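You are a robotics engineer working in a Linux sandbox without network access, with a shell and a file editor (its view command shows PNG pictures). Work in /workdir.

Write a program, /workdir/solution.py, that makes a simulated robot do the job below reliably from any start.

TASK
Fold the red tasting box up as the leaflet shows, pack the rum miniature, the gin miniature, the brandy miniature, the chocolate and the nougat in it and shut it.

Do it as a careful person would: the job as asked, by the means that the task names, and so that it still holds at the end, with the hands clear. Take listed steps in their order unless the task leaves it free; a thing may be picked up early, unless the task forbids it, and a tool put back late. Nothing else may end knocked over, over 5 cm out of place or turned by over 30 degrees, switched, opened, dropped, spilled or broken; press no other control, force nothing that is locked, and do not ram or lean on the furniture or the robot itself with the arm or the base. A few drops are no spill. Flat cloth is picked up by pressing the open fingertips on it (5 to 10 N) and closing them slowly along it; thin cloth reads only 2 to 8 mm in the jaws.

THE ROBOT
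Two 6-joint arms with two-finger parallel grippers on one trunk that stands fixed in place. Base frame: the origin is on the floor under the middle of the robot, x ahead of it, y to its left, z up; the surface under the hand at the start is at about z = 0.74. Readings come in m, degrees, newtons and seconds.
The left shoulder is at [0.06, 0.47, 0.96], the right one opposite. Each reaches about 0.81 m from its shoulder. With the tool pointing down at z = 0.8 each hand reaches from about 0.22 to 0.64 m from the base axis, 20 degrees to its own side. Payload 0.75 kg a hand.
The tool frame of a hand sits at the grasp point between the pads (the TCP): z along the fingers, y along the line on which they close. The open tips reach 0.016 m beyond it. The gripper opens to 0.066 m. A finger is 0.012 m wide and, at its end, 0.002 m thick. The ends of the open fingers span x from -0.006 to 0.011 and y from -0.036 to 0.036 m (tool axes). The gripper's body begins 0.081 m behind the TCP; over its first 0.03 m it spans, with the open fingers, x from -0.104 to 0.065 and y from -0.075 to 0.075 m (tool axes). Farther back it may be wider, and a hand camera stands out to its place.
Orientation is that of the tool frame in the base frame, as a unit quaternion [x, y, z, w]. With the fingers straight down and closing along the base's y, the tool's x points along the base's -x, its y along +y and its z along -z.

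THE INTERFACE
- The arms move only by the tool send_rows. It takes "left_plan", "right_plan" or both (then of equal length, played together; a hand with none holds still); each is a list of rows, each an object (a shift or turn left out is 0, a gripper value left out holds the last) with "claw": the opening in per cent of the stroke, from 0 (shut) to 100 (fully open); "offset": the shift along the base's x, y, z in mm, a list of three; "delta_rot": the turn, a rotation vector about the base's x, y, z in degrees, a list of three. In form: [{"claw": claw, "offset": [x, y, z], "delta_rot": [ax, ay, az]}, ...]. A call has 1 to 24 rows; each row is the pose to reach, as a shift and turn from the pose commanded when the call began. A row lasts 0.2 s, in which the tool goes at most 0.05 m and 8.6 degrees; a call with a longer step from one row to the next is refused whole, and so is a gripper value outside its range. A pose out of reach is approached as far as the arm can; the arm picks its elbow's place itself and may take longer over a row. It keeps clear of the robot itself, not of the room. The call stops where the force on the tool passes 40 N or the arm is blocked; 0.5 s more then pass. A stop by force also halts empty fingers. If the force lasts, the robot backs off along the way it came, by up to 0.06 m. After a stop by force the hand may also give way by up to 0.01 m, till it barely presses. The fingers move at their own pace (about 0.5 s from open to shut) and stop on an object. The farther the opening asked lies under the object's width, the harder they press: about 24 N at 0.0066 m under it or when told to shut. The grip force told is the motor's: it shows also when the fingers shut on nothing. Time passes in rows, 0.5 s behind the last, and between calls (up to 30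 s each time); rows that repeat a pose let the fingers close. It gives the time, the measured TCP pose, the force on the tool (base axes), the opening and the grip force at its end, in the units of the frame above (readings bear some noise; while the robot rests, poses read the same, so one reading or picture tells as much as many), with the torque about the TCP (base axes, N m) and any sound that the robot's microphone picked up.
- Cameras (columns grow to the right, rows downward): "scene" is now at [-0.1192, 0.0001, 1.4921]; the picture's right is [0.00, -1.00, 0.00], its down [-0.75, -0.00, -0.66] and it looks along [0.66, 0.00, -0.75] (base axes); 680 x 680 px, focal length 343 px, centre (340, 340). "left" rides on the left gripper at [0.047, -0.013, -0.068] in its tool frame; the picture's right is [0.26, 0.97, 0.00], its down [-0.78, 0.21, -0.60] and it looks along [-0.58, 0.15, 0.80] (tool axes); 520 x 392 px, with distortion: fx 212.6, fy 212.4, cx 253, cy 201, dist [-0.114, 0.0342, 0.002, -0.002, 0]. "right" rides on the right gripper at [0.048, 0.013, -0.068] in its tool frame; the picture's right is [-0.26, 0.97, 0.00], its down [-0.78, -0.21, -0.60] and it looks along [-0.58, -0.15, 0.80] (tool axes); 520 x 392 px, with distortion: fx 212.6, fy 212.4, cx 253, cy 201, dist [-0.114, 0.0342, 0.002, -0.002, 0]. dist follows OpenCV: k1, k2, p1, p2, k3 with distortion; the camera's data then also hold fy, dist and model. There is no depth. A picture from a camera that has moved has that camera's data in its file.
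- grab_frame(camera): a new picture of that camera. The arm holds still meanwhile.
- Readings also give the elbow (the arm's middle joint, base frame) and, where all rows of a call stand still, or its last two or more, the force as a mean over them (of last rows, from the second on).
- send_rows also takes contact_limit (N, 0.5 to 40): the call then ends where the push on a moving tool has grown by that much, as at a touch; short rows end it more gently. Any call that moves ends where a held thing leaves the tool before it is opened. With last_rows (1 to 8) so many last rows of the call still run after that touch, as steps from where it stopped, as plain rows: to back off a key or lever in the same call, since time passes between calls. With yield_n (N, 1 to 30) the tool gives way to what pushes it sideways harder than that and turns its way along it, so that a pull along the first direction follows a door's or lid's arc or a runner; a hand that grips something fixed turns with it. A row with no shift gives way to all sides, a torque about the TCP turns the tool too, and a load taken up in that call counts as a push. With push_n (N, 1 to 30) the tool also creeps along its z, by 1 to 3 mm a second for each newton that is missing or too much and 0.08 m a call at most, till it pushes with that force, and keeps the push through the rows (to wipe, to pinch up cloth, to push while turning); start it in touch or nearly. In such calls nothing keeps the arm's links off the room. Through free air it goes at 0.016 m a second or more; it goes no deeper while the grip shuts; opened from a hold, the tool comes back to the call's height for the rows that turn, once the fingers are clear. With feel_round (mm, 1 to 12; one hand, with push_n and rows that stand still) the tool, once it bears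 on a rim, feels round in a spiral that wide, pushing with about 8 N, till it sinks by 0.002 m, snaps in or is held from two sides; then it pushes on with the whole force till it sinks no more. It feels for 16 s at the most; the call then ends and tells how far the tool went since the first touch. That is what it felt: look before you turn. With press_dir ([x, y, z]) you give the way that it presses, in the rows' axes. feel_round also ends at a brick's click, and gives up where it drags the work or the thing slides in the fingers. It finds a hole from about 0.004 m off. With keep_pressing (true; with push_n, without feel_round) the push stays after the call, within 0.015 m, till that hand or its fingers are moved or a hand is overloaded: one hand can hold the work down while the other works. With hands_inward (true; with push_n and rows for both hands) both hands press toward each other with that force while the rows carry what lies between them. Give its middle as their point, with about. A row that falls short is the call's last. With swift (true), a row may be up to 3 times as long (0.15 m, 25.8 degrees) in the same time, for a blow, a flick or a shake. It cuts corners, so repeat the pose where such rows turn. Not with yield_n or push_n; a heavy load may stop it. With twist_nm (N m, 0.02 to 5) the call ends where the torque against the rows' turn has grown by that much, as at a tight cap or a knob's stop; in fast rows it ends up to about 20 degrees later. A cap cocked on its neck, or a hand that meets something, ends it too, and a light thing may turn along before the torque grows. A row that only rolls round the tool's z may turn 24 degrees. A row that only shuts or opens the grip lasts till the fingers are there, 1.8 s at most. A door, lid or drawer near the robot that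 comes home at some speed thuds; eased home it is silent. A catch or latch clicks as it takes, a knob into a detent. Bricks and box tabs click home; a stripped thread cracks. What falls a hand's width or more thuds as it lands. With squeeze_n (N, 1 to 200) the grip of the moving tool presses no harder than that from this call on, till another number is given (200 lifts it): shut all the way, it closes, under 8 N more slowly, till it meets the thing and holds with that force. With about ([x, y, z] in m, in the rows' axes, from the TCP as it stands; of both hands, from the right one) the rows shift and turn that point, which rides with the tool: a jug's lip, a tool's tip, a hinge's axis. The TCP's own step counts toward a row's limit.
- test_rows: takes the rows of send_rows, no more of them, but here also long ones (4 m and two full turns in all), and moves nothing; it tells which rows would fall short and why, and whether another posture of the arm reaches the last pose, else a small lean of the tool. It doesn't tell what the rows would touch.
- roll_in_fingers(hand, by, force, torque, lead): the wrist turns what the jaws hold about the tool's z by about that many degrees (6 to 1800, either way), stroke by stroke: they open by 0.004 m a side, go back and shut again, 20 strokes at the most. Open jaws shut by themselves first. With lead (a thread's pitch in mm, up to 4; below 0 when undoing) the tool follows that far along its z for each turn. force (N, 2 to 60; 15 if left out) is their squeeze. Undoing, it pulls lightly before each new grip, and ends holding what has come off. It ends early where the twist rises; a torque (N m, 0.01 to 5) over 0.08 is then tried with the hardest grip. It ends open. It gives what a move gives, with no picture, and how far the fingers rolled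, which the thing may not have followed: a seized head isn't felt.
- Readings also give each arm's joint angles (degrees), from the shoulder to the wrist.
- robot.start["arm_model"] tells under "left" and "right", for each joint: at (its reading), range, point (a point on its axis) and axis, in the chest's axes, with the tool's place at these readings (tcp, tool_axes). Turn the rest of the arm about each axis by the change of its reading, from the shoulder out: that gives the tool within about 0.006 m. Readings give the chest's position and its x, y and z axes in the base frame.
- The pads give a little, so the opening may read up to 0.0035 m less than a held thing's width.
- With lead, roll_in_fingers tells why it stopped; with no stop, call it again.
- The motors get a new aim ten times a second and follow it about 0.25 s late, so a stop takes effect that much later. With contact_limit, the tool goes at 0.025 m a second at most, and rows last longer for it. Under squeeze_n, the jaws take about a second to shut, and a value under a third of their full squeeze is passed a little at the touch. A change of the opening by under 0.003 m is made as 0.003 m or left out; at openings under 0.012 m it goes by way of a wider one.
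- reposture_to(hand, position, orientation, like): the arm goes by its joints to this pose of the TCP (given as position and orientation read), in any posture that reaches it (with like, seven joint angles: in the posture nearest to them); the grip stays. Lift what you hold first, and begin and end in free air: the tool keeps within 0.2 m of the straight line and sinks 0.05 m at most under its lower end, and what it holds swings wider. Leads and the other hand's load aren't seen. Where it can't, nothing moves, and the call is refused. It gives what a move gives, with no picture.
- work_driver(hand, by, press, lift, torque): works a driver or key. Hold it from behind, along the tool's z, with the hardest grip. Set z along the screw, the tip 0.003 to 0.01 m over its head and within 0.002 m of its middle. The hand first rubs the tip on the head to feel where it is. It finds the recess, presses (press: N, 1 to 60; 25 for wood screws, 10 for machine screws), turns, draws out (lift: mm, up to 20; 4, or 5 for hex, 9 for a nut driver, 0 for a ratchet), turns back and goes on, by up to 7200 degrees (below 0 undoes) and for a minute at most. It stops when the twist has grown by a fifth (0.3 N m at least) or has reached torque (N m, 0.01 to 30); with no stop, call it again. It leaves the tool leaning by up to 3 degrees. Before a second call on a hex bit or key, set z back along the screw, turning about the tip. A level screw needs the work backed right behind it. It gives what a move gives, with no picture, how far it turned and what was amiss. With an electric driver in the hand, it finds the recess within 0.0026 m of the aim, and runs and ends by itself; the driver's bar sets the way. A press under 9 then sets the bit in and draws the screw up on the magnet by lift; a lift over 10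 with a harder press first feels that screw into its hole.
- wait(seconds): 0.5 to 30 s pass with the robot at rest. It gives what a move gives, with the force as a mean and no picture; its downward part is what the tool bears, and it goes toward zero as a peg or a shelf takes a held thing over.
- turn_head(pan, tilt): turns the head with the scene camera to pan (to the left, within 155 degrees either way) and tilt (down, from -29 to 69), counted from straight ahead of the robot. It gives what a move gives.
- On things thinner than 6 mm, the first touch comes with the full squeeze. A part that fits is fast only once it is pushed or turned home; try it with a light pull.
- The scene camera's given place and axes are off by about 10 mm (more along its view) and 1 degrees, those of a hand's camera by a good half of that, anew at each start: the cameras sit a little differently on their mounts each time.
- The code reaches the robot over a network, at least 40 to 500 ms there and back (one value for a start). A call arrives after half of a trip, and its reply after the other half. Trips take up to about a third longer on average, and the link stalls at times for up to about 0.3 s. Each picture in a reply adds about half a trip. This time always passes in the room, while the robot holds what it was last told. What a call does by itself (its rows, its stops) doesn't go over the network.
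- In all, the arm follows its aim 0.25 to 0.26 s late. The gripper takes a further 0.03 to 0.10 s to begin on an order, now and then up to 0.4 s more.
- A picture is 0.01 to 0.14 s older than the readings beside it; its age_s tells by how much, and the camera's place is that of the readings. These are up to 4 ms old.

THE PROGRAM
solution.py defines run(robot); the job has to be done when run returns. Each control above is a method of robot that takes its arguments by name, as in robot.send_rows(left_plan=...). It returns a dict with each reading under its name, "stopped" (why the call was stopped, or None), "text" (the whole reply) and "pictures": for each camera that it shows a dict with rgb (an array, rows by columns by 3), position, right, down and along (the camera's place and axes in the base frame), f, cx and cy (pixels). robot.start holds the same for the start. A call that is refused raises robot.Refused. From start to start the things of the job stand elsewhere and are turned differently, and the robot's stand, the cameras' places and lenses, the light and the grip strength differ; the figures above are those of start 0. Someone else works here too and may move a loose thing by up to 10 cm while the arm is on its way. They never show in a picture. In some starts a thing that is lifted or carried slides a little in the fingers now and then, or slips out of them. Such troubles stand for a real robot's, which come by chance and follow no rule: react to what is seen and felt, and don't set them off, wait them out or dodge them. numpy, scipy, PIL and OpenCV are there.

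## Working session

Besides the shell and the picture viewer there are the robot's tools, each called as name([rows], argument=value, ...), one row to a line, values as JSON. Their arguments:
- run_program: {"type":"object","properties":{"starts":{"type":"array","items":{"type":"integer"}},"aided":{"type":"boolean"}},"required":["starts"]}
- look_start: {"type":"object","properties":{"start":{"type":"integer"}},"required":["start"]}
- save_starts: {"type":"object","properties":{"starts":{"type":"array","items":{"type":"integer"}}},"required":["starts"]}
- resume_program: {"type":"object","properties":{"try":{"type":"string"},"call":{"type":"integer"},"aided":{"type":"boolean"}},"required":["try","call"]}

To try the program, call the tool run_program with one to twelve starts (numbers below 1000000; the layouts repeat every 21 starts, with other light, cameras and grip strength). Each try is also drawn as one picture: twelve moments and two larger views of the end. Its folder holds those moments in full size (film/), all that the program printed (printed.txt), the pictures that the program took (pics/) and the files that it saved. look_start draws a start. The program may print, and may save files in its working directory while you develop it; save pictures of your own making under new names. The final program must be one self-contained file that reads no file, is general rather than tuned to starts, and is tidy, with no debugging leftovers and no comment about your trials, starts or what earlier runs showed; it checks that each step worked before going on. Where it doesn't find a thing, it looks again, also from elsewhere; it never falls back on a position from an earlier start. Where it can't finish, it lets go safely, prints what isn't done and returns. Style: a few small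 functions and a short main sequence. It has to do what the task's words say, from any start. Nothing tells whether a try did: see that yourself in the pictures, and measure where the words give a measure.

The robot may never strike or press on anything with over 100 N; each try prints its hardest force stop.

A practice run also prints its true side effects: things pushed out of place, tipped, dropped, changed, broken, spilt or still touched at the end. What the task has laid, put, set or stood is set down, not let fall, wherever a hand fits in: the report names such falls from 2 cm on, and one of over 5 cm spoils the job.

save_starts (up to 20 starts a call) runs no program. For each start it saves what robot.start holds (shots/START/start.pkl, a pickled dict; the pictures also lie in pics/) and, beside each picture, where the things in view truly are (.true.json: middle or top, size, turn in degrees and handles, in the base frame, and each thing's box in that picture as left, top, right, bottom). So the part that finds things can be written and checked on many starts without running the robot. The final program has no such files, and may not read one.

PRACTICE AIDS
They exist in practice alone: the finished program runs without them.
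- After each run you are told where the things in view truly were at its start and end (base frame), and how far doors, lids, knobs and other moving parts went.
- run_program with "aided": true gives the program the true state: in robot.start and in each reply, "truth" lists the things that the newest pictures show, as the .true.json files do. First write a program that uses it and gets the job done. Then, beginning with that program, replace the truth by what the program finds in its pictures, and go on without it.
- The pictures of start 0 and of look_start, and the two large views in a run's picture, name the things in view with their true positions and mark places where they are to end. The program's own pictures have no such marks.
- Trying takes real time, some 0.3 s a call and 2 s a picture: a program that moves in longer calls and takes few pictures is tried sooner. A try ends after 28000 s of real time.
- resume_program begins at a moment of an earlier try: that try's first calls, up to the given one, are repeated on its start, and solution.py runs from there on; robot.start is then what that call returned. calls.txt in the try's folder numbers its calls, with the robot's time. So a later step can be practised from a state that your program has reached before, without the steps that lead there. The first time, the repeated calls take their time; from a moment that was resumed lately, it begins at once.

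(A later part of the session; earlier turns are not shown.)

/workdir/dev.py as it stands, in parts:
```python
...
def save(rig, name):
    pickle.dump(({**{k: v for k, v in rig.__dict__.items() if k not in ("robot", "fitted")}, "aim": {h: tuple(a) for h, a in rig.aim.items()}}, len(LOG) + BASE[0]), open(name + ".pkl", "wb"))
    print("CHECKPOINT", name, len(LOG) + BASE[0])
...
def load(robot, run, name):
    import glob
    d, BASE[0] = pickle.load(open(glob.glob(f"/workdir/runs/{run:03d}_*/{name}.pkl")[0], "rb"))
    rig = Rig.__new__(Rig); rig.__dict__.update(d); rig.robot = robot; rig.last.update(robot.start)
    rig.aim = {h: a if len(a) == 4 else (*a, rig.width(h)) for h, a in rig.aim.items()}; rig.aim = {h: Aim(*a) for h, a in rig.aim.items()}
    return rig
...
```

resume_program(try="068_start3", call=378, aided=true)

```text
start 3: the program ran to its end; ended at 1601 s after 338 calls; force stops 0; side effects: none; picture: runs/073_start3/film.png
truly, at the start (base frame, m): red tasting box middle [0.428, -0.013, 0.741], turned 26.0 degrees; rum miniature middle [0.328, -0.3, 0.75], turned 148.0 degrees; red tasting box inside top [0.427, -0.012, 0.743], turned 26.0 degrees; gin miniature middle [0.655, -0.208, 0.75], turned -54.0 degrees; brandy miniature middle [0.304, -0.435, 0.75], turned 155.0 degrees; chocolate middle [0.37, 0.347, 0.749], turned 138.0 degrees; nougat middle [0.421, 0.486, 0.749], turned 125.0 degrees; red tasting box left front ear middle [0.36, -0.161, 0.741], turned to -0.0 degrees (shut 90.0, open 0.0); red tasting box inner wall middle [0.496, -0.153, 0.741], turned to -0.0 degrees (shut 90.0, open 0.0); red tasting box wall top middle [0.484, -0.129, 0.741], turned to -0.0 degrees (shut 90.0, open 0.0); red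 tasting box front wall middle [0.472, -0.104, 0.741], turned to -0.0 degrees (shut 90.0, open 0.0); red tasting box lid middle [0.342, 0.163, 0.741], turned to -0.0 degrees (shut 90.0, open 0.0); red tasting box left side middle [0.315, -0.069, 0.741], turned to 0.0 degrees (shut 90.0, open 0.0); red tasting box back wall middle [0.383, 0.077, 0.741], turned to -0.0 degrees (shut 90.0, open 0.0); red tasting box left lid wing middle [0.237, 0.115, 0.741], turned to 0.0 degrees (shut 90.0, open 0.0); red tasting box left back ear middle [0.271, 0.021, 0.741], turned to 0.0 degrees (shut 90.0, open 0.0)
truly, at the end (base frame, m): red tasting box middle [0.377, 0.011, 0.741], turned 0.0 degrees; rum miniature middle [0.43, 0.007, 0.753], turned 1.0 degrees; red tasting box inside top [0.377, 0.013, 0.743], turned 0.0 degrees; gin miniature middle [0.319, 0.011, 0.753], turned -1.0 degrees; brandy miniature middle [0.373, 0.004, 0.753], turned 0.0 degrees; chocolate middle [0.425, 0.011, 0.772], turned 90.0 degrees; nougat middle [0.326, 0.007, 0.772], turned 89.0 degrees; red tasting box back wall middle [0.378, 0.088, 0.766], turned to 89.3 degrees (shut 90.0, open 0.0); red tasting box right back ear middle [0.452, 0.084, 0.766], turned to 89.5 degrees (shut 90.0, open 0.0); red tasting box wall top middle [0.377, -0.062, 0.789], turned to 92.1 degrees (shut 90.0, open 0.0); red tasting box left front ear middle [0.304, -0.062, 0.766], turned to 89.6 degrees (shut 90.0, open 0.0); red tasting box front wall middle [0.377, -0.066, 0.766], turned to 89.4 degrees (shut 90.0, open 0.0); red tasting box inner wall middle [0.377, -0.059, 0.766], turned to 87.1 degrees (shut 90.0, open 0.0)
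truly, parts that move: red tasting box left front ear turns from 90 (shut) to 0 (open) degrees: -0 at the start, -3.6 to 149.9 on the way, 89.6 at the end; red tasting box inner wall turns from 90 (shut) to 0 (open) degrees: -0 at the start, -0 to 109.2 on the way, 87.1 at the end; red tasting box wall top turns from 90 (shut) to 0 (open) degrees: -0 at the start, -0.2 to 92.2 on the way, 92.1 at the end; red tasting box front wall turns from 90 (shut) to 0 (open) degrees: -0 at the start, -1.1 to 93.7 on the way, 89.4 at the end; red tasting box lid turns from 90 (shut) to 0 (open) degrees: -0 at the start, -0 to 93.3 on the way, 93.3 at the end; red tasting box left side turns from 90 (shut) to 0 (open) degrees: 0 at the start, 0 to 137 on the way, 89.6 at the end; red tasting box back wall turns from 90 (shut) to 0 (open) degrees: -0 at the start, -0.6 to 90.5 on the way, 89.3 at the end; red tasting box left lid wing turns from 90 (shut) to 0 (open) degrees: 0 at the start, 0 to 136.6 on the way, 87.8 at the end
DONE
5@378 6@542 7@568 8@672 fr89 ri92 in87 ba89 nfe90 nbe90 fbe90 real 1328s (moves 597 pics 36)
```

View /workdir/runs/073_start3/film.png

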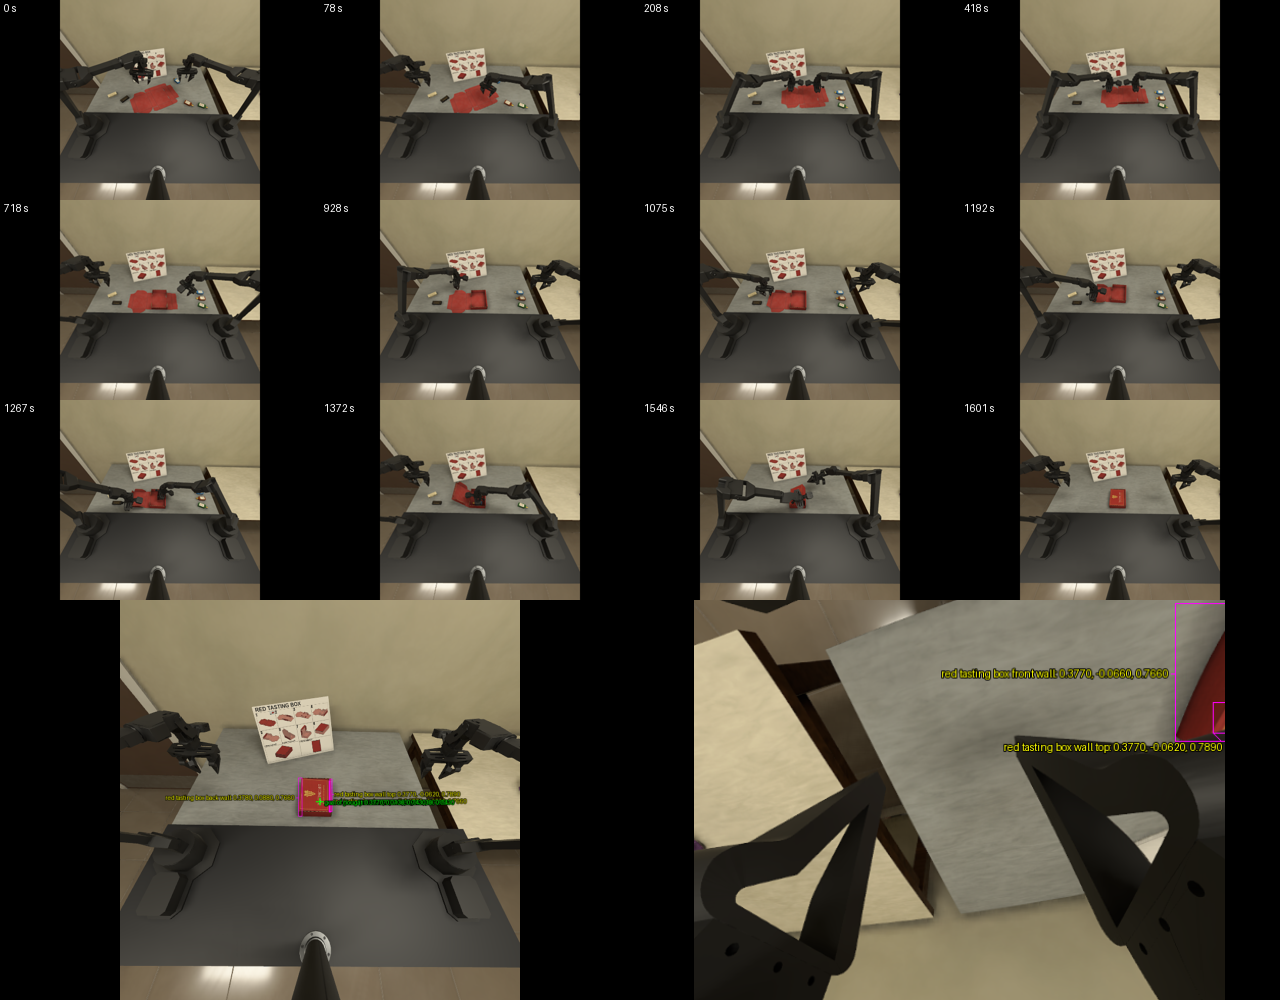

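```bash
cd /workdir && cp solution.py old/sol_073.py; ./tr 073_start3 672 720 | cut -c1-190
```

```text
673 travel<hold_down R[-2 -27 100] e[-2 -2 -3] F[-3 -4 1] w0.0 g26 | fr89 ri92 in87 ba42 ns89 nfe90 nbe88 fs89 fbe89 | 378 12 -1 
674 hold_down<swing_lid_over R[-1 -23 33] e[-1 2 6] F[-2 -3 7] w0.0 g26 | fr89 ri92 in87 ba42 ns89 nfe90 nbe88 fs89 fbe89 | 378 12 -1 
675 hold_down<swing_lid_over R[1 -17 31] e[1 8 8] F[-4 -3 21] w0.0 g26 | fr90 ri92 in87 ba42 ns90 nfe91 nbe88 fs90 fbe89 | 378 12 -1 
676 travel<swing_lid_over L[-85 292 219] e[1 6 53] F[1 0 3] w65.9 g0 | fr90 ri92 in87 ba42 ns90 nfe91 nbe88 fs90 fbe89 | 378 12 -1 
677 travel<swing_lid_over L[-88 286 164] e[-2 1 -2] F[1 1 2] w65.9 g0 | fr90 ri92 in87 ba42 fl81 ns90 nfe91 fs90 fbe89 | 378 12 -1 
678 swing_lid_over L[-84 256 96] e[1 1 0] F[-2 0 2] w65.9 g0 | fr90 ri92 in87 ba42 fl81 ns90 nfe91 nw80 fs90 | 378 12 -1 
679 settle<swing_lid_over L[-83 191 83] e[2 0 -1] F[-2 0 1] w65.9 g0 | fr90 ri92 in87 fl81 ns90 nfe91 nw80 fs90 | 378 12 -1 
680 swing_lid_over L[-80 16 150] e[1 1 2] F[-1 5 0] w65.9 g0 | fr90 ri92 in87 li26 fl81 ns90 nfe91 nw80 fs90 | 378 12 -1 
681 swing_lid_over L[-79 14 149] e[1 -2 1] F[-3 5 1] w65.9 g0 | fr90 ri92 in87 li26 fl81 ns90 nfe91 nw80 fs90 | 378 12 -1 
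682 swing_lid_over R[4 -135 90] e[1 1 -1] F[5 3 -2] w0.0 g26 | fr89 ri92 in87 li26 fl81 ns90 nfe90 nbe90 nw80 | 378 12 -1 
683 swing_lid_over L[-81 2 136] e[0 -2 0] F[-2 5 2] w65.9 g0 | fr89 ri92 in87 li34 fl81 ns90 nfe90 nbe90 nw80 | 378 12 -1 
685 travel<tuck_wings R[123 -63 173] e[1 1 -2] F[-6 -3 0] w0.0 g25 | ri92 in87 ba90 li34 fl81 ns90 nfe90 nbe90 nw80 | 378 12 -1 
686 settle<tuck_wings R[122 -5 124] e[0 -3 0] F[-5 -5 1] w0.0 g25 | ri92 li34 fl81 ns90 nfe90 nbe90 nw80 fs90 fbe90 | 378 12 -1 
687 settle<tuck_wings R[123 -3 123] e[0 -1 -1] F[-6 -5 0] w0.0 g26 | ri92 li34 fl81 ns90 nfe90 nbe90 nw80 fs90 fbe90 | 378 12 -1 
688 tuck_wings L[-76 3 140] e[-3 -5 2] F[-1 -4 -2] w48.6 g1 R[105 -6 124] e[5 -4 0] F[9 4 -1] w0.0 g25 | ri92 li34 fl81 ns90 nfe90 nbe90 nw98 fs90 fbe90 | 379 10 -2 
689 tuck_wings L[-74 -7 130] e[-2 -3 2] F[-4 6 4] w48.6 g1 R[105 -15 114] e[6 -3 2] F[3 -1 -2] w0.0 g26 | ri92 li40 fl81 ns90 nfe90 nbe90 nw102 fs90 fbe90 | 378 10 -1 
690 tuck_wings L[-74 -16 118] e[-1 -2 2] F[-3 5 4] w48.6 g2 R[105 -24 99] e[6 -4 0] F[3 -2 3] w0.0 g26 | fr89 ri92 in87 li48 fl81 ns90 nfe90 nw102 fs90 | 378 10 -1 
691 tuck_wings L[-74 -25 104] e[-1 -2 1] F[-5 6 3] w48.6 g1 R[106 -31 83] e[7 -5 -2] F[4 -2 2] w0.0 g26 | fr89 ri92 in87 li55 fl81 ns90 nfe90 nw102 fs90 | 377 11 0 
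692 tuck_wings L[-78 -24 98] e[3 1 -1] F[0 1 3] w65.9 g2 R[122 -84 137] e[0 3 0] F[5 2 -2] w0.0 g26 | fr89 ri92 in87 li56 fl81 ns90 nfe90 nbe90 nw87 | 377 12 0 
694 travel<tuck_flap R[28 -45 181] e[-2 2 -1] F[-6 -7 -2] w42.1 g0 | fr89 ri92 in87 li56 fl81 ns90 nfe90 nbe90 nw87 | 377 12 0 
695 settle<tuck_flap R[31 -41 123] e[1 0 1] F[1 1 1] w42.1 g0 | fr89 ri92 in87 li56 fl81 ns90 nfe90 nbe90 nw87 | 377 12 0 
696 tuck_flap R[30 -42 113] e[0 2 0] F[6 7 0] w35.1 g1 | fr89 ri92 in87 li58 fl81 ns90 nfe90 nbe90 nw87 | 377 12 0 
697 tuck_flap L[-75 6 137] e[6 -1 0] F[1 -4 -1] w65.6 g0 | fr89 ri92 in87 li58 fl81 ns90 nbe90 nw87 fs90 | 377 12 0 
698 travel<tuck_flap L[-5 83 120] e[-32 -34 6] F[3 -2 0] w49.7 g0 | fr89 ri92 in87 ba90 li58 fl81 nbe90 fs90 fbe90 | 377 12 0 
699 travel<tuck_flap L[31 113 115] e[1 0 -1] F[1 -1 1] w49.7 g0 | fr89 ri92 in87 ba90 li58 fl81 nfe90 fs90 fbe90 | 377 12 0 
700 tuck_flap L[32 102 38] e[2 -1 2] F[-4 2 2] w49.7 g0 | fr89 ri92 in87 ba90 li58 fl81 nbe90 fs90 fbe90 | 377 12 0 
702 settle<tuck_flap L[28 88 36] e[-2 1 0] F[-4 3 1] w49.7 g0 | fr89 ri92 in87 ba90 li58 fl81 nbe90 fs90 fbe90 | 377 12 0 
703 settle<tuck_flap L[30 86 36] e[-1 -1 0] F[-4 2 2] w49.7 g0 | fr89 ri92 in87 ba90 li58 fl81 nbe90 fs90 fbe90 | 377 12 0 
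704 tuck_flap L[30 83 36] e[0 0 0] F[-3 2 1] w49.7 g0 | fr89 ri92 in87 ba90 li58 fl81 nbe90 fs90 fbe90 | 377 12 0 
705 tuck_flap R[29 -49 99] e[-1 0 -2] F[4 6 -1] w35.1 g1 | fr89 ri92 in87 ba90 li65 fl81 nbe90 fs90 fbe90 | 377 12 0 
706 tuck_flap L[28 81 36] e[-2 -2 0] F[-3 5 1] w49.7 g0 R[29 -46 94] e[-1 0 0] F[5 2 0] w26.5 g1 | fr89 ri92 in87 ba90 li68 fl107 nbe90 fs90 fbe90 | 377 12 0 
707 tuck_flap R[29 -52 64] e[-1 2 -2] F[2 0 4] w27.3 g2 | fr89 ri92 in87 ba90 li80 fl104 nbe90 fs90 fbe90 | 377 11 0 
708 tuck_flap L[29 81 35] e[-1 -2 -1] F[-1 1 0] w49.7 g0 R[29 -68 66] e[-1 -1 -6] F[-4 -5 1] w45.4 g0 | fr89 ri92 in87 ba90 li83 fl95 nbe90 fs90 fbe90 | 377 11 0 
709 tuck_flap R[28 -69 47] e[-2 -1 -4] F[-3 -4 13] w45.1 g0 | fr89 ri92 in87 ba89 li93 fl87 nbe90 fs90 fbe90 | 377 11 0 
710 wait<tuck_flap R[28 -69 47] e[-2 -1 -4] F[-3 -3 13] w45.1 g0 | fr89 ri92 in87 ba89 li93 fl87 nbe90 fs90 fbe90 | 377 11 0 
711 tuck_flap L[32 205 137] e[2 2 1] F[4 -3 -1] w49.7 g0 | fr89 ri92 in87 li93 fl87 nfe90 nw88 fs90 fbe90 | 377 11 0 
712 let_go<tuck_flap R[28 -69 47] e[0 0 -2] F[0 -1 3] w45.1 g0 | fr89 ri92 in87 li93 fl87 nfe90 nw88 fs90 fbe90 | 377 11 0 
713 let_go<tuck_flap R[28 -68 106] e[0 1 -2] F[-1 1 -3] w45.1 g0 | fr89 ri92 in87 li93 fl87 nfe90 nw88 fs90 fbe90 | 377 11 0 
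714 travel<step_aside L[-58 401 246] e[1 -1 2] F[3 -1 0] w65.9 g0 | fr89 ri92 in87 li93 fl87 nfe90 nw88 fs90 fbe90 | 377 11 0 
715 travel<step_aside R[-63 -437 249] e[-1 1 5] F[4 1 1] w65.9 g0 | fr89 ri92 in87 ba89 fl87 nfe90 nbe90 fbe90 | 377 11 0 
```

```bash
cd /workdir && python3 - <<'E'
import json,glob
f=glob.glob('shots/3/pics/*scene.true.json')[0]
d=json.load(open(f))
d=d if isinstance(d,list) else d.get('things',d)
for t in d:
    if 'inside' in t['name'] or 'rum' in t['name'] or t['name']=='red tasting box' or 'choc' in t['name'] or 'lid' == t['name'][-3:]: print(t)
E
ls runs/073_start3 | grep -v jpg; python3 -c "
from PIL import Image
im=Image.open('runs/073_start3/film.png'); im.crop((150,750,520,850)).resize((1480,400),Image.LANCZOS).save('v/a.png')"
```

```text
{'name': 'red tasting box', 'centre': [0.428, -0.013, 0.741], 'size': [0.203, 0.153, 0.003], 'yaw': 26.0, 'tilt': 0, 'foot_top_z': [0.74, 0.743], 'box': [306, 296, 378, 360]}
{'name': 'rum miniature', 'centre': [0.328, -0.3, 0.75], 'size': [0.042, 0.093, 0.02], 'yaw': 148.0, 'tilt': 0, 'foot_top_z': [0.74, 0.76], 'box': [420, 339, 454, 362]}
{'name': 'red tasting box inside', 'top': [0.427, -0.012, 0.743], 'size': [0.176, 0.116], 'yaw': 26.0}
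{'name': 'chocolate', 'centre': [0.37, 0.347, 0.749], 'size': [0.085, 0.036, 0.019], 'yaw': 138.0, 'tilt': 0, 'foot_top_z': [0.74, 0.759], 'box': [204, 324, 236, 350]}
{'name': 'red tasting box lid', 'centre': [0.342, 0.163, 0.741], 'moves': 'turns', 'axis': [0.9, 0.44, 0.0], 'pivot': [0.373, 0.098, 0.741], 'now': -0.0, 'shut_open': [90.0, 0.0], 'box': [248, 316, 316, 384]}
calls.txt
ck5.pkl
ck6.pkl
ck7.pkl
ck8.pkl
film
film.png
log.pkl
pics
printed.txt
solution.py
trace.txt
```

View /workdir/v/a.png

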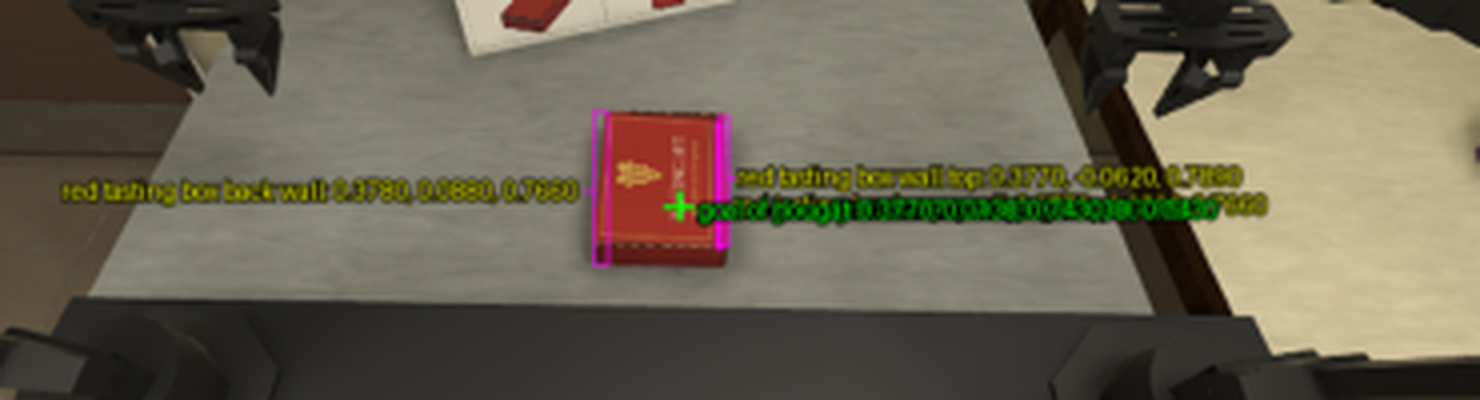

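```bash
cd /workdir && FIT=1 ./tr 073_start3 560 672 | grep -E "SIGHT|SURVEY|FIT|FAILED" | cut -c1-200; python3 - <<'E'
import pickle,numpy as np
log=pickle.load(open('runs/073_start3/log.pkl','rb'))
T={}
for n,c,r,x,a in log:
    for t in r.get('truth',[]): T[t['name']]=t
    if n in (671,) or (n>668 and n<674):
        b=T['red tasting box']; print(n,[(k[:4],np.round((np.array(t['centre'])-b['centre'])*1000).tolist(),t['yaw']) for k,t in T.items() if 'box' not in k and 'centre' in t], b['yaw'])
E
cat old/steps6.py | sed -n 1,75p
```

```text
568 FIT s 485/515 box [386.6 18.9 -1.2] err [9.6 5.9 0.8] fr88/89 ri90/92 in90 ba41/42 fl81/81 ns84 nfe83 nbe88/88 nw83/80 fs89 ffe82 fbe90/89 fw82/82
569 SURVEY rum [409.5 -429. 90.] err [14.5 6.] gin [489. -427.5 90.] err [13. 8.5] bran [318. -430.5 245.] err [14. 4.5] choc [328.5 420. 95.] err [5.5 7.] noug [429. 495. 125.] err
571 SIGHT rum miniature [408.5 -424. 89. 0.] moved [-1. 5. -1.] err [13.5 11. 0.] score 0.51 tilt 0
580 SIGHT rum miniature [437.6 18.8 89.8 60.] moved [-3. 1. 1.] err [10.6 10.8 0.8] score 0.52 tilt 0
590 SIGHT rum miniature [441.6 16.8 88.8 3.] moved [1. -1. 0.] err [10.6 9.8 -0.2] score 0.56 tilt 0
593 SIGHT gin miniature [489. -426.5 90. 0.] moved [0. 1. 0.] err [13. 9.5 1.] score 0.78 tilt 0
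601 SIGHT gin miniature [330.6 18.1 89.8 60.] moved [-2. -2. 1.] err [8.6 6.1 1.8] score 0.53 tilt 0
608 SIGHT gin miniature [334.6 21.1 87.8 3.] moved [2. 1. -1.] err [9.6 7.1 0.8] score 0.73 tilt 0
610 SIGHT brandy miniature [316. -427.5 245. 0.] moved [-2. 3. 0.] err [12. 7.5 360.] score 0.74 tilt 0
617 SIGHT brandy miniature [385.6 15.9 91.8 60.] moved [-1. -3. 3.] err [10.6 10.9 2.8] score 0.52 tilt 1
627 SIGHT brandy miniature [383.6 13.9 90.8 3.] moved [-3. -5. 2.] err [9.6 8.9 1.8] score 0.53 tilt 0
630 SIGHT chocolate [330.5 415. 90. 0.] moved [2. -5. -5.] err [7.5 2. 0.] score 0.75 tilt 0
641 SIGHT chocolate [437.5 10.9 90.8 60.] moved [1. -3. 2.] err [10.5 0.9 2.8] score 0.64 tilt 1
650 SIGHT chocolate [436.5 14.9 88.8 23.] moved [0. 1. 0.] err [9.5 3.9 -0.2] score 0.69 tilt 0
653 SIGHT nougat [425. 492. 126. 0.] moved [-4. -3. 1.] err [4. 6. 1.] score 0.57 tilt 0
660 SIGHT nougat [335.5 16. 86.8 60.] moved [-1. 0. -2.] err [9.5 5. -0.2] score 0.61 tilt 1
670 SIGHT nougat [336.5 16. 87.8 23.] moved [0. 0. -1.] err [9.5 6. 0.8] score 0.51 tilt 0
672 FIT s 477/538 box [387.9 18.2 -1.1] err [9.9 6.2 -0.1] fr88/89 ri90/92 in90 ba41/42 fl81/81 ns84 nfe83 nbe88/88 nw83/80 fs89 ffe82 fbe90/89 fw82/82
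669 [('rum ', [53.0, -5.0, 12.0], -1.0), ('gin ', [-58.0, 2.0, 12.0], -2.0), ('bran', [-4.0, -7.0, 12.0], -1.0), ('choc', [49.0, -1.0, 31.0], 89.0), ('noug', [-51.0, -2.0, 31.0], 87.0)] -1.0
671 [('rum ', [53.0, -5.0, 12.0], -1.0), ('gin ', [-58.0, 2.0, 12.0], -2.0), ('bran', [-4.0, -7.0, 12.0], -1.0), ('choc', [49.0, -1.0, 31.0], 89.0), ('noug', [-51.0, -2.0, 31.0], 87.0)] -1.0
673 [('rum ', [53.0, -5.0, 12.0], -1.0), ('gin ', [-58.0, 2.0, 12.0], -2.0), ('bran', [-4.0, -7.0, 12.0], -1.0), ('choc', [49.0, -1.0, 31.0], 89.0), ('noug', [-51.0, -2.0, 31.0], 87.0)] -1.0
def lid_point(rig, back, lid, r, off=0.0, x=0.0):
    """A point r from the lid's crease and off outside its middle plane; also the lid's direction and outward normal."""
    B, RB = boxframe(rig); d = lambda a: RB @ [0, cosd(a), sind(a)]
    return B(x, 0.0765, BOARD/2) + 0.0475*d(back) + r*d(back+lid) + off*d(back+lid-90), d(back+lid), d(back+lid-90)
def best(h, *options):
    def room(aims):
        qs = [joints(h, a.place, a.axes) for a in aims]
        return -999 if any(q is None for q in qs) else min(min((q-LIMITS[:,0]).min(), (LIMITS[:,1]-q).min()) for q in qs) - 0.01*max(abs(q[5]) for q in qs)
    return max(options, key=room)
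LIDS = ("back", "lid", "flap", "wing+", "wing-", "hind+", "hind-")
def st(rig, *hs):
    return " ".join(f"{h[0]}{np.round(onbox(rig, rig.pose(h)[0] + rig.pose(h)[1]@TIP)*1000)} F{rig.force(h)}" for h in hs) + " " + A(rig, LIDS) + angles(rig).split("|")[-1]
def raise_back(rig, h, g):
    B, RB = boxframe(rig); X, Y = RB[:,0], RB[:,1]
    R = frame(lean(Y, 20), x=Y); p = B(0, 0.01, BOARD)
    rig.go(g, *rig.way(g, tip_aim(p+UP*0.10, R, 0.04)), tip_aim(p+UP*0.004, R, 0.04)); rig.go(g, tip_aim(p, R, 0.04, 0, -12*UP), free=False)
    track(rig, []); B, RB = boxframe(rig); X, Y = RB[:,0], RB[:,1]
    def onflap(a, phi, s, w, up=0.0, pull=0.0):
        p, along, _ = lid_point(rig, a, 0, 0.1443); d = RB @ [0, cosd(phi), sind(phi)]
        return tip_aim(p + (0.018+up)*d, frame(-d, x=s*X), w, 0, pull*along)
    s = 1 if best(h, *[[onflap(0, 81, s, 0), onflap(90, 110, s, 0)] for s in (1, -1)])[0].axes[:,0]@X > 0 else -1
    rig.go(h, *rig.way(h, onflap(0, 81, s, 0.03, 0.06))); rig.settle(h, onflap(0, 81, s, 0.03), 0.002)
    rig.go(h, *[onflap(0, 81, s, 0)]*3, free=False)
    for part in ((10, 20, 30), (40, 50, 60), (70, 80), (90,)):
        rig.go(h, *[onflap(a, 81+0.25*a, s, 0, 0, 2) for a in part], free=False, step=0.015); print(st(rig, h))
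    rig.take(rig.robot.wait(seconds=5))
    rig.go(h, *[onflap(a, phi, s, 0) for a, phi in ((80, 110), (70, 117), (60, 125), (50, 128))], free=False, step=0.015); print(st(rig, h), rig.q(h))
    rig.go(h, *[onflap(50, 128, s, 0.04)]*3, onflap(50, 128, s, 0.04, 0.035), free=False, step=0.015); print(st(rig, h))
    rig.go(h, Aim(rig.aim[h].place + 0.03*UP + 0.05*Y, frame(-UP, x=s*X)))
def lid_push(rig, back, lid, tilt, s=1, r=0.12, off=0.0015, f=0.0, w=0.0, x=0.0):
    B, RB = boxframe(rig); p, d, n = lid_point(rig, back, lid, r, off, x)
    return tip_aim(p, frame(lean(-RB[:,1], tilt), x=s*RB[:,0]), w, 0, -f*n)
def item(rig, name):
    t = truth(rig)[name]; a = t["yaw"] + (90 if "mini" in name else 0)
    return np.array(t["centre"][:2] + [TABLE]), np.array([cosd(a), sind(a), 0])
def pack(rig, h, name, to, axis, shift, squeeze, width):
    args = to, axis, shift, squeeze, width; rig.look("scene"); c, d = item(rig, name); B, RB = boxframe(rig); to = B(*to, BOARD); axis = RB @ [*axis, 0]
    def pair(s, e):
        return [tip_aim(c + e*shift*d + 0.006*UP, frame(-UP, x=s*e*d), width+0.02), tip_aim(to + shift*axis + 0.006*UP, frame(-UP, x=s*axis), 0)]
    a, b = best(h, *([pair(1, 1), pair(-1, 1)] if "mini" in name else [pair(-1, 1), pair(-1, -1)]))
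    up = lambda a, z, w=None: Aim(a.place + z*UP, a.axes, a.opening if w is None else w)
    H = 0.08 if "mini" in name else 0.2; over = lambda a, w=None: up(a, H, w) if "mini" in name else Aim(np.array([0.36, 0.22, 0.95]), a.axes, a.opening if w is None else w)
    rig.go(h, *rig.way(h, up(a, H if "mini" in name else 0.17)), up(a, 0.04)); rig.settle(h, up(a, 0.025), 0.002); rig.settle(h, a, 0.0015)
    rig.go(h, *[up(a, 0, 0)]*6, free=False, squeeze_n=squeeze); f0 = rig.take(rig.robot.wait(seconds=0.5))[h+"_wrist_force"]; print(name, f"w{rig.width(h)*1000:.1f}", end=" ")
    rig.go(h, up(a, 0.08 if "mini" in name else 0.17, 0), step=0.015); rig.look(h)
    if rig.width(h) < 0.02: rig.go(h, up(a, 0.08), squeeze_n=200); return pack(rig, h, name, *args)
    rig.go(h, *rig.way(h, over(b)), *([] if "mini" in name else [up(b, 0.18)]), up(b, 0.07)); rig.settle(h, up(b, 0.055), 0.001); rig.look(h)
    rig.go(h, b, step=0.01, free=False); rig.go(h, up(b, -0.001), free=False); print(f"w{rig.width(h)*1000:.1f}", st(rig, h))
    rig.go(h, *[up(b, 0, width+0.006)]*3, up(b, 0.06, width+0.006), free=False, squeeze_n=200, step=0.01); rig.look(h); rig.go(h, *([] if "mini" in name else [up(b, 0.18, width+0.006)]), over(b, width+0.006))
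    t = truth(rig).get(name); print("   at", t and (np.round(onbox(rig, np.array(t["centre"]))*1000), t["yaw"], t["tilt"]))
def wing_push(rig, e, lid, x, back=0.0):
    B, RB = boxframe(rig); p, d, n = lid_point(rig, 90, lid, 0.105, -0.027, e*x); R = frame(lean(RB[:,1], 50), x=RB[:,1])
    return tip_aim(p - back*R[:,2], R)
def raise_back(rig, h, g):
    B, RB = boxframe(rig); X, Y = RB[:,0], RB[:,1]
    R = frame(lean(Y, 20), x=Y); p = B(0.02, 0.01, BOARD)
    rig.go(g, *rig.way(g, tip_aim(p+UP*0.10, R, 0.04)), tip_aim(p+UP*0.004, R, 0.04)); rig.go(g, tip_aim(p, R, 0.04, 0, -12*UP), free=False)
    track(rig, []); B, RB = boxframe(rig); X, Y = RB[:,0], RB[:,1]
    def onwing(a, s, w, up=0.0, pull=0.0, lid=0):
        p, along, n = lid_point(rig, a, lid, 0.105, 0, -0.0973); u = -n*sind(81) - X*cosd(81); k = 90 - 0.67*a - lid
        b = cosd(k)*along + sind(k)*u
        return tip_aim(p + 0.025*u + up*b, frame(-b, y=s*np.cross(along, u)), w, 0, pull*along)
    s = max((1, -1), key=lambda s: -max(abs(joints(h, *onwing(a, s, 0)[:2])[5]) for a in (0, 45, 90)))
    rig.go(h, *rig.way(h, onwing(0, s, 0.03, 0.06))); rig.settle(h, onwing(0, s, 0.03), 0.002)
    rig.go(h, *[onwing(0, s, 0)]*5, free=False, squeeze_n=16); rig.look("scene")
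    for part in ((10, 20, 30), (40, 50, 60), (70, 80, 90)):
        rig.go(h, *[onwing(a, s, 0, 0, 3) for a in part], free=False, step=0.015); print(st(rig, h))
    rig.go(h, onwing(90, s, 0, 0, 3, 3), free=False); rig.look("scene"); print(st(rig, h), rig.q(h))
    rig.take(rig.robot.wait(seconds=5))
    rig.go(h, *[onwing(a, s, 0) for a in (80, 70, 60, 50)], free=False, step=0.015); print(st(rig, h))
    rig.go(h, *[onwing(50, s, 0.025)]*3, onwing(50, s, 0.025, 0.05), free=False, step=0.015, squeeze_n=200); print(st(rig, h))
def fork(rig, back, lid, tilt, r, w, x=-0.052, roll=30, off=0.0015, f=0.0, side=0.0):
    B, RB = boxframe(rig); X = RB[:,0]; p, d, n = lid_point(rig, back, lid, r, off, x)
    y = X*cosd(roll) + n*sind(roll); z = lean(-RB[:,1], tilt); z = z - X*(z@y)/(X@y)
    return tip_aim(p, frame(z, y=FORK[0]*y), w, FORK[0], -f*n + side*X)
```

```bash
cd /workdir && cat src/b_see.py
```

```text
# ------------------------------------------------------------------------------------------------ seeing
Picture = namedtuple("Picture", "rgb pose focus centre dist close")


def picture(data, flip):
    """A camera's data in this program's units, mirrored if flip is -1."""
    mirror, (k1, k2, p1, p2) = np.array([1, flip, 1]), data.get("dist", np.zeros(4))[:4]
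    rgb = np.float32(data["rgb"][:, ::flip])
    place = 1000 * mirror * data["position"] - TABLE_HEIGHT * UP
    centre = np.array([data["cx"] if flip > 0 else rgb.shape[1] - data["cx"], data["cy"]]) - 0.5
    return Picture(rgb, (place, frame(mirror * data["along"], y=mirror * data["down"])),
                   np.array([data["f"], data.get("fy", data["f"])]), centre, (k1, k2, p1, flip * p2), "dist" in data)


def project(pic, points):
    """Pixels of points given in the camera's frame; NaN outside its cone."""
    x, y = points[:, :2].T / np.where(points[:, 2] > 5, points[:, 2], np.nan)
    k1, k2, p1, p2 = pic.dist
    r2 = x * x + y * y
    gain = np.where(r2 < 4, 1 + k1 * r2 + k2 * r2 * r2, np.nan)
    return np.column_stack([x * gain + 2 * p1 * x * y + p2 * (r2 + 2 * x * x),
                            y * gain + p1 * (r2 + 2 * y * y) + 2 * p2 * x * y]) * pic.focus + pic.centre


def sample(image, pixels, fill=np.nan):
    at = np.nan_to_num(pixels, nan=-9)
    return map_coordinates(image, [at[..., 1], at[..., 0]], order=1, cval=fill, output=np.float32)


def find_edges(field, at, normal, reach, least):
    """Along each normal, how far off the field falls most steeply (NaN where it doesn't)."""
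    steps = np.arange(-reach - 1.5, reach + 1.6, 0.5)
    profile = sample(field, at[:, None] + normal[:, None] * steps[:, None])
    fall, steps = np.nan_to_num(profile[:, :-4] - profile[:, 4:], nan=-999), steps[3:-3]
    before, here, after = fall[:, :-2], fall[:, 1:-1], fall[:, 2:]
    peak = (here >= np.maximum(before, after)) & (np.minimum(before, after) > -999) & (here > least)
    best = np.arange(len(at)), (peak * here * np.exp(-0.5 * (steps / reach) ** 2)).argmax(1)
    fine = 0.25 * (before - after)[best] / np.minimum((before - 2 * here + after)[best], -1e-6)
    return np.where(peak[best], steps[best[1]] + fine, np.nan)


def fit_edges(pic, model, measure, mean, cov, reaches, start=None):
    """Robustly updates an estimate (mean, cov) so that a model's edges lie on those of a picture.

    model(x) gives edge points and tangents in the camera's frame; measure(x, pixels, normals, reach) tells how far
    along its normal each edge really lies."""
    x, prior = np.array(mean if start is None else start, float), np.linalg.inv(cov)
    probes = np.diag(np.sqrt(np.diag(cov)) * 1e-3)
    for reach in reaches:
        points, tangents = model(x)
        at = project(pic, points)
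        along = project(pic, points + 0.1 * tangents) - at
        normal = along[:, ::-1] * [-1, 1] / np.linalg.norm(along, axis=1)[:, None]
        offset = measure(x, at, normal, reach)
        ok = np.isfinite(offset)
        slopes = np.nan_to_num([((project(pic, model(x + e)[0][ok]) - at[ok]) * normal[ok]).sum(1) / e.sum() for e in probes])
        step = np.zeros(len(x))
        for scale in reach * np.array([0.6, 0.4, 0.25, 0.25]):
            weighted = slopes * (1 + ((offset[ok] - step @ slopes) / scale) ** 2) ** -2 / (2 * scale) ** 2
            info = prior + weighted @ slopes.T
            step = np.linalg.solve(info, weighted @ offset[ok] + prior @ (mean - x))
        x = x + step
    return x, np.linalg.inv(info)


def find_mount(pic, nominal, opening):
    """Where a hand's camera really sits in the tool frame, from the outlines of the open fingers."""
    points, tangents = [], []
    for s in (1, -1):
        for a, b, n in (((15.28, 15.09, -14), (9.11, 2.37, 16), 20), ((9.11, 0, 16), (-0.57, 0, 16.05), 4),
                        ((-0.57, 0, 16.05), (-18.57, 4.95, -34), 25)):
            a, b = ((end + Y * opening / 2) * [1, s, 1] for end in (a, b))
            points += [a + (b - a) * (i + 0.8) / (n + 0.6) for i in range(n)]
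            tangents += [s * unit(b - a)] * n
    darkness = -60 * np.log(pic.rgb.max(2) + 30)

    def model(x):
        place, axes = nudged(nominal, x)
        return (points - place) @ axes, tangents @ axes

    error, _ = fit_edges(pic, model, lambda x, at, normal, reach: find_edges(darkness, at, normal, reach, 9), np.zeros(6),
                         np.diag(np.square([4, 4, 6, 0.3, 0.3, 0.3])), (30, 24, 16, 9, 5, 3, 2))
    return nudged(nominal, error)


def redness(rgb, grain):
    """How red each pixel is; NaN on and beside black parts over grain pixels wide, which hide what lies behind."""
    red = rgb @ np.float32([1, -1.5, 0.5])
    black = np.uint8((rgb.max(2) < 85) & (red < 0.25 * rgb[..., 0] + 4))
    kernel = np.ones((grain, grain))
    return np.where(cv2.dilate(cv2.morphologyEx(black, cv2.MORPH_OPEN, kernel), kernel), np.nan, red)


def box_edges(box, eye, face=1):
    """Points and tangents along the rims of the panels' faces toward a camera (face -1: away), in its frame."""
    points, tangents = [], []
    for name, (origin, axes) in panel_poses(box).items():
        toward = np.sign((eye[0] - origin) @ axes[:, 2])
        points.append((RIMS[name][0] + face * toward * BOARD / 2 * UP) @ axes.T + origin)
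        tangents.append(toward * RIMS[name][1] @ axes.T)
    return (np.vstack(points) - eye[0]) @ eye[1], np.vstack(tangents) @ eye[1]


def visible_edges(pic, box, eye, at, normal):
    """Which rim points show as an end of the red: those on the silhouette, and unhidden ones beside a cut face."""
    mask = np.zeros(pic.rgb.shape[:2], np.uint8)
    for rim in np.split(at, np.cumsum([len(r[0]) for r in RIMS.values()])[:-1]):
        rim = rim[np.isfinite(rim[:, 0])]
        if len(rim) > 2:
            cv2.fillPoly(mask, [np.int32(np.round(16 * rim))], 1, shift=4)
    on_outline = sample(cv2.morphologyEx(mask, cv2.MORPH_CLOSE, np.ones((3, 3))), at + 2.5 * normal, 1) < 0.5
    band = ((project(pic, box_edges(box, eye, -1)[0]) - at) * normal).sum(1)
    by_cut = np.concatenate([r[2] for r in RIMS.values()]) & (band > 2.5)
    rays = box_edges(box, eye)[0] @ eye[1].T
    for name, (origin, axes) in panel_poses(box).items():
        start, local = (eye[0] - origin) @ axes, rays @ axes
        share = -start[2] / (local[:, 2] + 1e-9)
        by_cut &= ~((0 < share) & (share < 0.97) & within(PANELS[name].outline, start + share[:, None] * local))
    return on_outline | by_cut


class Plan:
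    """A picture redrawn as if seen from straight above, on the level of the point middle."""

    def __init__(self, pic, middle, half, cell):
        self.eye, self.cell, self.corner = pic.pose[0], cell, middle - half * (X + Y)
        n = 2 * int(half / cell) + 1
        self.points = self.corner + cell * np.moveaxis(np.mgrid[:n, :n, :1], 0, -1)[:, :, 0]
        at = project(pic, (self.points.reshape(-1, 3) - self.eye) @ pic.pose[1]).reshape(n, n, 2)
        self.rgb = np.dstack([sample(pic.rgb[..., k], at, 0) for k in range(3)])

    def draw(self, solids):
        """The cells that convex solids cover, as the camera sees them."""
        mask = np.zeros(self.rgb.shape[:2], np.float32)
        for corners in solids:
            rays = corners - self.eye
            cells = (self.eye + rays * (self.corner[2] - self.eye[2]) / np.minimum(rays[:, 2:], -1) - self.corner) / self.cell
            cv2.fillConvexPoly(mask, cv2.convexHull(np.int32(16 * cells[:, 1::-1])), 1, shift=4)
        return mask

    def match(self, evidence, stencils, slack):
        """The score, index and shift of the stencil that fits the evidence best within slack of where it is drawn."""
        k = int(slack / self.cell)
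        scores = np.array([cv2.matchTemplate(evidence, s[k:-k, k:-k], cv2.TM_CCORR) for s in stencils])
        index, *cell = np.unravel_index(scores.argmax(), scores.shape)
        return scores.max(), index, self.cell * (np.array(cell) - k)

    def red(self):
        """1 where the box's red shows, -1 where it doesn't, 0 where that can't be told."""
        share = redness(self.rgb, 3) / (self.rgb[..., 0] + 1)
        return np.float32(np.nan_to_num(np.clip(8 * (share - 0.4), -1, 1)))


def box_solids(box):
    return [PANELS[name].outline @ axes.T + origin for name, (origin, axes) in panel_poses(box).items()]


def match_box(pic, box, slack, yaws):
    """The box's state with the place and yaw at which it covers the red best, and the share that red bears out."""
    plan = Plan(pic, np.r_[box[:2], 0], 340 + slack, 4)
    states = [np.r_[box[:2], box[2] + yaw, box[3:]] for yaw in yaws]
    stencils = [plan.draw(box_solids(state)) for state in states]
    score, index, shift = plan.match(plan.red(), stencils, slack)
    return np.r_[box[:2] + shift, states[index][2:]], score / stencils[index].sum()


def match_hinge(pics, box, name, doubt):
    """The angle of a hinge at which the box covers the red in some pictures best."""
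    index, angles = BOX_STATE.index(name), np.arange(0, 120, 3)
    origin, axes = panel_poses(box)[name]
    scores = -20 * np.square((angles - box[index]) / doubt)
    for pic in pics:
        plan = Plan(pic, (origin + axes @ PANELS[name].crease) * (X + Y), 200, 2)
        red = plan.red()
        scores += [(plan.draw(box_solids(np.r_[box[:index], a, box[index + 1:]])) * red).sum() for a in angles]
    return angles[scores.argmax()]


# Logarithms of red over green, blue over green, and green, each taken relative to the table's colour.
COLOURS = {"table": (0, 0, -0.15), "red": (0.88, -0.08, -0.75), "amber": (0.6, -0.58, -0.8), "gold": (0.2, -0.6, -0.15),
           "blue": (-0.44, 0.32, -0.4), "green": (-0.33, -0.54, -0.6), "black": (0.08, -0.12, -1.25),
           "white": (0, -0.03, 0.55), "cream": (0.07, -0.2, 0.25)}


def table_colour(pic):
    rgb = Plan(pic, 430 * X, 400, 6).rgb[45:90].reshape(-1, 3)
    return np.median(rgb[rgb.min(1) > np.maximum(0.72 * rgb.max(1), 70)], axis=0)


def colour_shares(rgb, table, names):
    """How much each pixel belongs to each of the named colours."""
    r, g, b = np.moveaxis(np.log((rgb + 1) / table), 2, 0)
    gaps = np.square((np.dstack([r - g, b - g, g])[:, :, None] - list(COLOURS.values())) / [0.12, 0.12, 0.25]).sum(3)
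    weights = np.exp(0.5 * (gaps.min(2, keepdims=True) - gaps))
    shares = weights / weights.sum(2, keepdims=True) * rgb.any(2, keepdims=True)
    return np.float32(shares[..., [list(COLOURS).index(name) for name in names]])


def item_stencil(plan, item, spot):
    """Weights that reward each part's colour within that part, and punish it in a band around it."""
    origin, axes = lying(*spot)
    parts = [plan.draw([solid @ axes.T + origin]) for solid in item.solids]
    bands = [cv2.dilate(part, np.ones((2 * int(7 / plan.cell) + 1,) * 2)) - part for part in parts]
    parts[0] = np.maximum(parts[0] - sum(parts[1:]), 0)
    weights = np.float32([0.6, 0.25, 0.15] if len(parts) > 1 else [1])
    return np.dstack([part / (part.sum() + 1) - band / (band.sum() + 1) for part, band in zip(parts, bands)]) * weights


def match_item(pic, table, item, spot, slack, yaws, cell, jaws=None):
    """Where near spot = (x, y, yaw, z) an item lies, and how well it shows there (0 to 1).

    With jaws = (pose, opening), black counts only between the fingers."""
    plan = Plan(pic, np.array([*spot[:2], spot[3] + 15]), slack + 75, cell)
    evidence = colour_shares(plan.rgb, table, item.colours)
    if jaws and "black" in item.colours:
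        (place, axes), opening = jaws
        evidence[np.abs((plan.points - place) @ axes[:, 1]) > opening / 2] = 0
    stencils = [item_stencil(plan, item, spot + [0, 0, yaw, 0]) for yaw in yaws]
    score, index, shift = plan.match(evidence, stencils, slack)
    return spot + [*shift, yaws[index], 0], score


def search_item(pic, table, item):
    """The best place for an item on the whole table, and how well it shows there."""
    found = []
    for y in (-330, 0, 330):
        spot, _ = match_item(pic, table, item, np.array([450.0, y, 0, 0]), 240, range(0, 360, 15), 3)
        found.append(match_item(pic, table, item, spot, 15, range(0, 360, 5), 1.5))
    return max(found, key=lambda match: match[1])
```

```bash
cd /workdir && python3 - <<'E'
import json,glob,numpy as np
for s in range(21):
    d=json.load(open(glob.glob(f'shots/{s}/pics/*scene.true.json')[0])); d=d if isinstance(d,list) else d.get('things',d)
    T={t['name']:t for t in d}; b=T['red tasting box']; f=1 if np.cos(np.radians(b['yaw']))>0 else -1
    print(s,f,'box',round(b['centre'][0]*1000),round(b['centre'][1]*1000*f),b['yaw'],*[f"{n[:3]} {T[n]['centre'][0]*1000:.0f},{T[n]['centre'][1]*1000*f:.0f}" for n in T if 'box' not in n])
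E
```

```text
0 -1 box 395 -125 137.0 rum 529,433 gin 375,299 bra 282,233 cho 371,-387 nou 645,-408
1 1 box 404 -103 -5.0 rum 382,-471 gin 382,-318 bra 574,-323 cho 561,359 nou 446,422
2 1 box 405 -64 36.0 rum 299,-328 gin 529,-354 bra 421,-328 cho 315,365 nou 490,219
3 1 box 428 -13 26.0 rum 328,-300 gin 655,-208 bra 304,-435 cho 370,347 nou 421,486
4 1 box 442 -86 -10.0 rum 293,-326 gin 560,-417 bra 441,-436 cho 313,145 nou 491,360
5 1 box 446 -106 9.0 rum 483,-345 gin 356,-429 bra 618,-385 cho 573,247 nou 370,284
6 -1 box 426 -88 -173.0 rum 426,340 gin 563,296 bra 327,238 cho 341,-385 nou 463,-353
7 1 box 452 -78 33.0 rum 375,-397 gin 593,-382 bra 502,-480 cho 421,341 nou 542,300
8 1 box 461 -58 7.0 rum 403,-472 gin 594,-274 bra 320,-268 cho 566,335 nou 460,410
9 1 box 330 -185 17.0 rum 291,-429 gin 514,-401 bra 279,-581 cho 246,242 nou 466,258
10 1 box 330 -12 25.0 rum 278,-242 gin 437,-333 bra 246,-389 cho 367,340 nou 496,434
11 1 box 367 -79 10.0 rum 306,-328 gin 379,-480 bra 652,-219 cho 321,316 nou 526,458
12 1 box 370 4 -13.0 rum 236,-177 gin 453,-271 bra 309,-329 cho 486,378 nou 544,483
13 1 box 316 -79 -2.0 rum 243,-390 gin 549,-314 bra 399,-473 cho 368,368 nou 507,199
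14 1 box 390 -223 4.0 rum 336,-451 gin 401,-609 bra 472,-503 cho 351,280 nou 485,234
15 1 box 449 41 -20.0 rum 347,-237 gin 349,-382 bra 579,-391 cho 357,440 nou 579,437
16 1 box 455 -156 -16.0 rum 277,-412 gin 589,-465 bra 348,-518 cho 341,352 nou 338,195
17 1 box 387 15 14.0 rum 467,-399 gin 477,-279 bra 305,-400 cho 425,433 nou 510,347
18 -1 box 470 46 -169.0 rum 347,450 gin 566,428 bra 432,408 cho 582,-268 nou 414,-263
19 1 box 399 -24 -4.0 rum 287,-279 gin 404,-297 bra 397,-482 cho 364,359 nou 636,298
20 1 box 426 -53 -11.0 rum 404,-294 gin 518,-300 bra 407,-413 cho 494,326 nou 517,468
```

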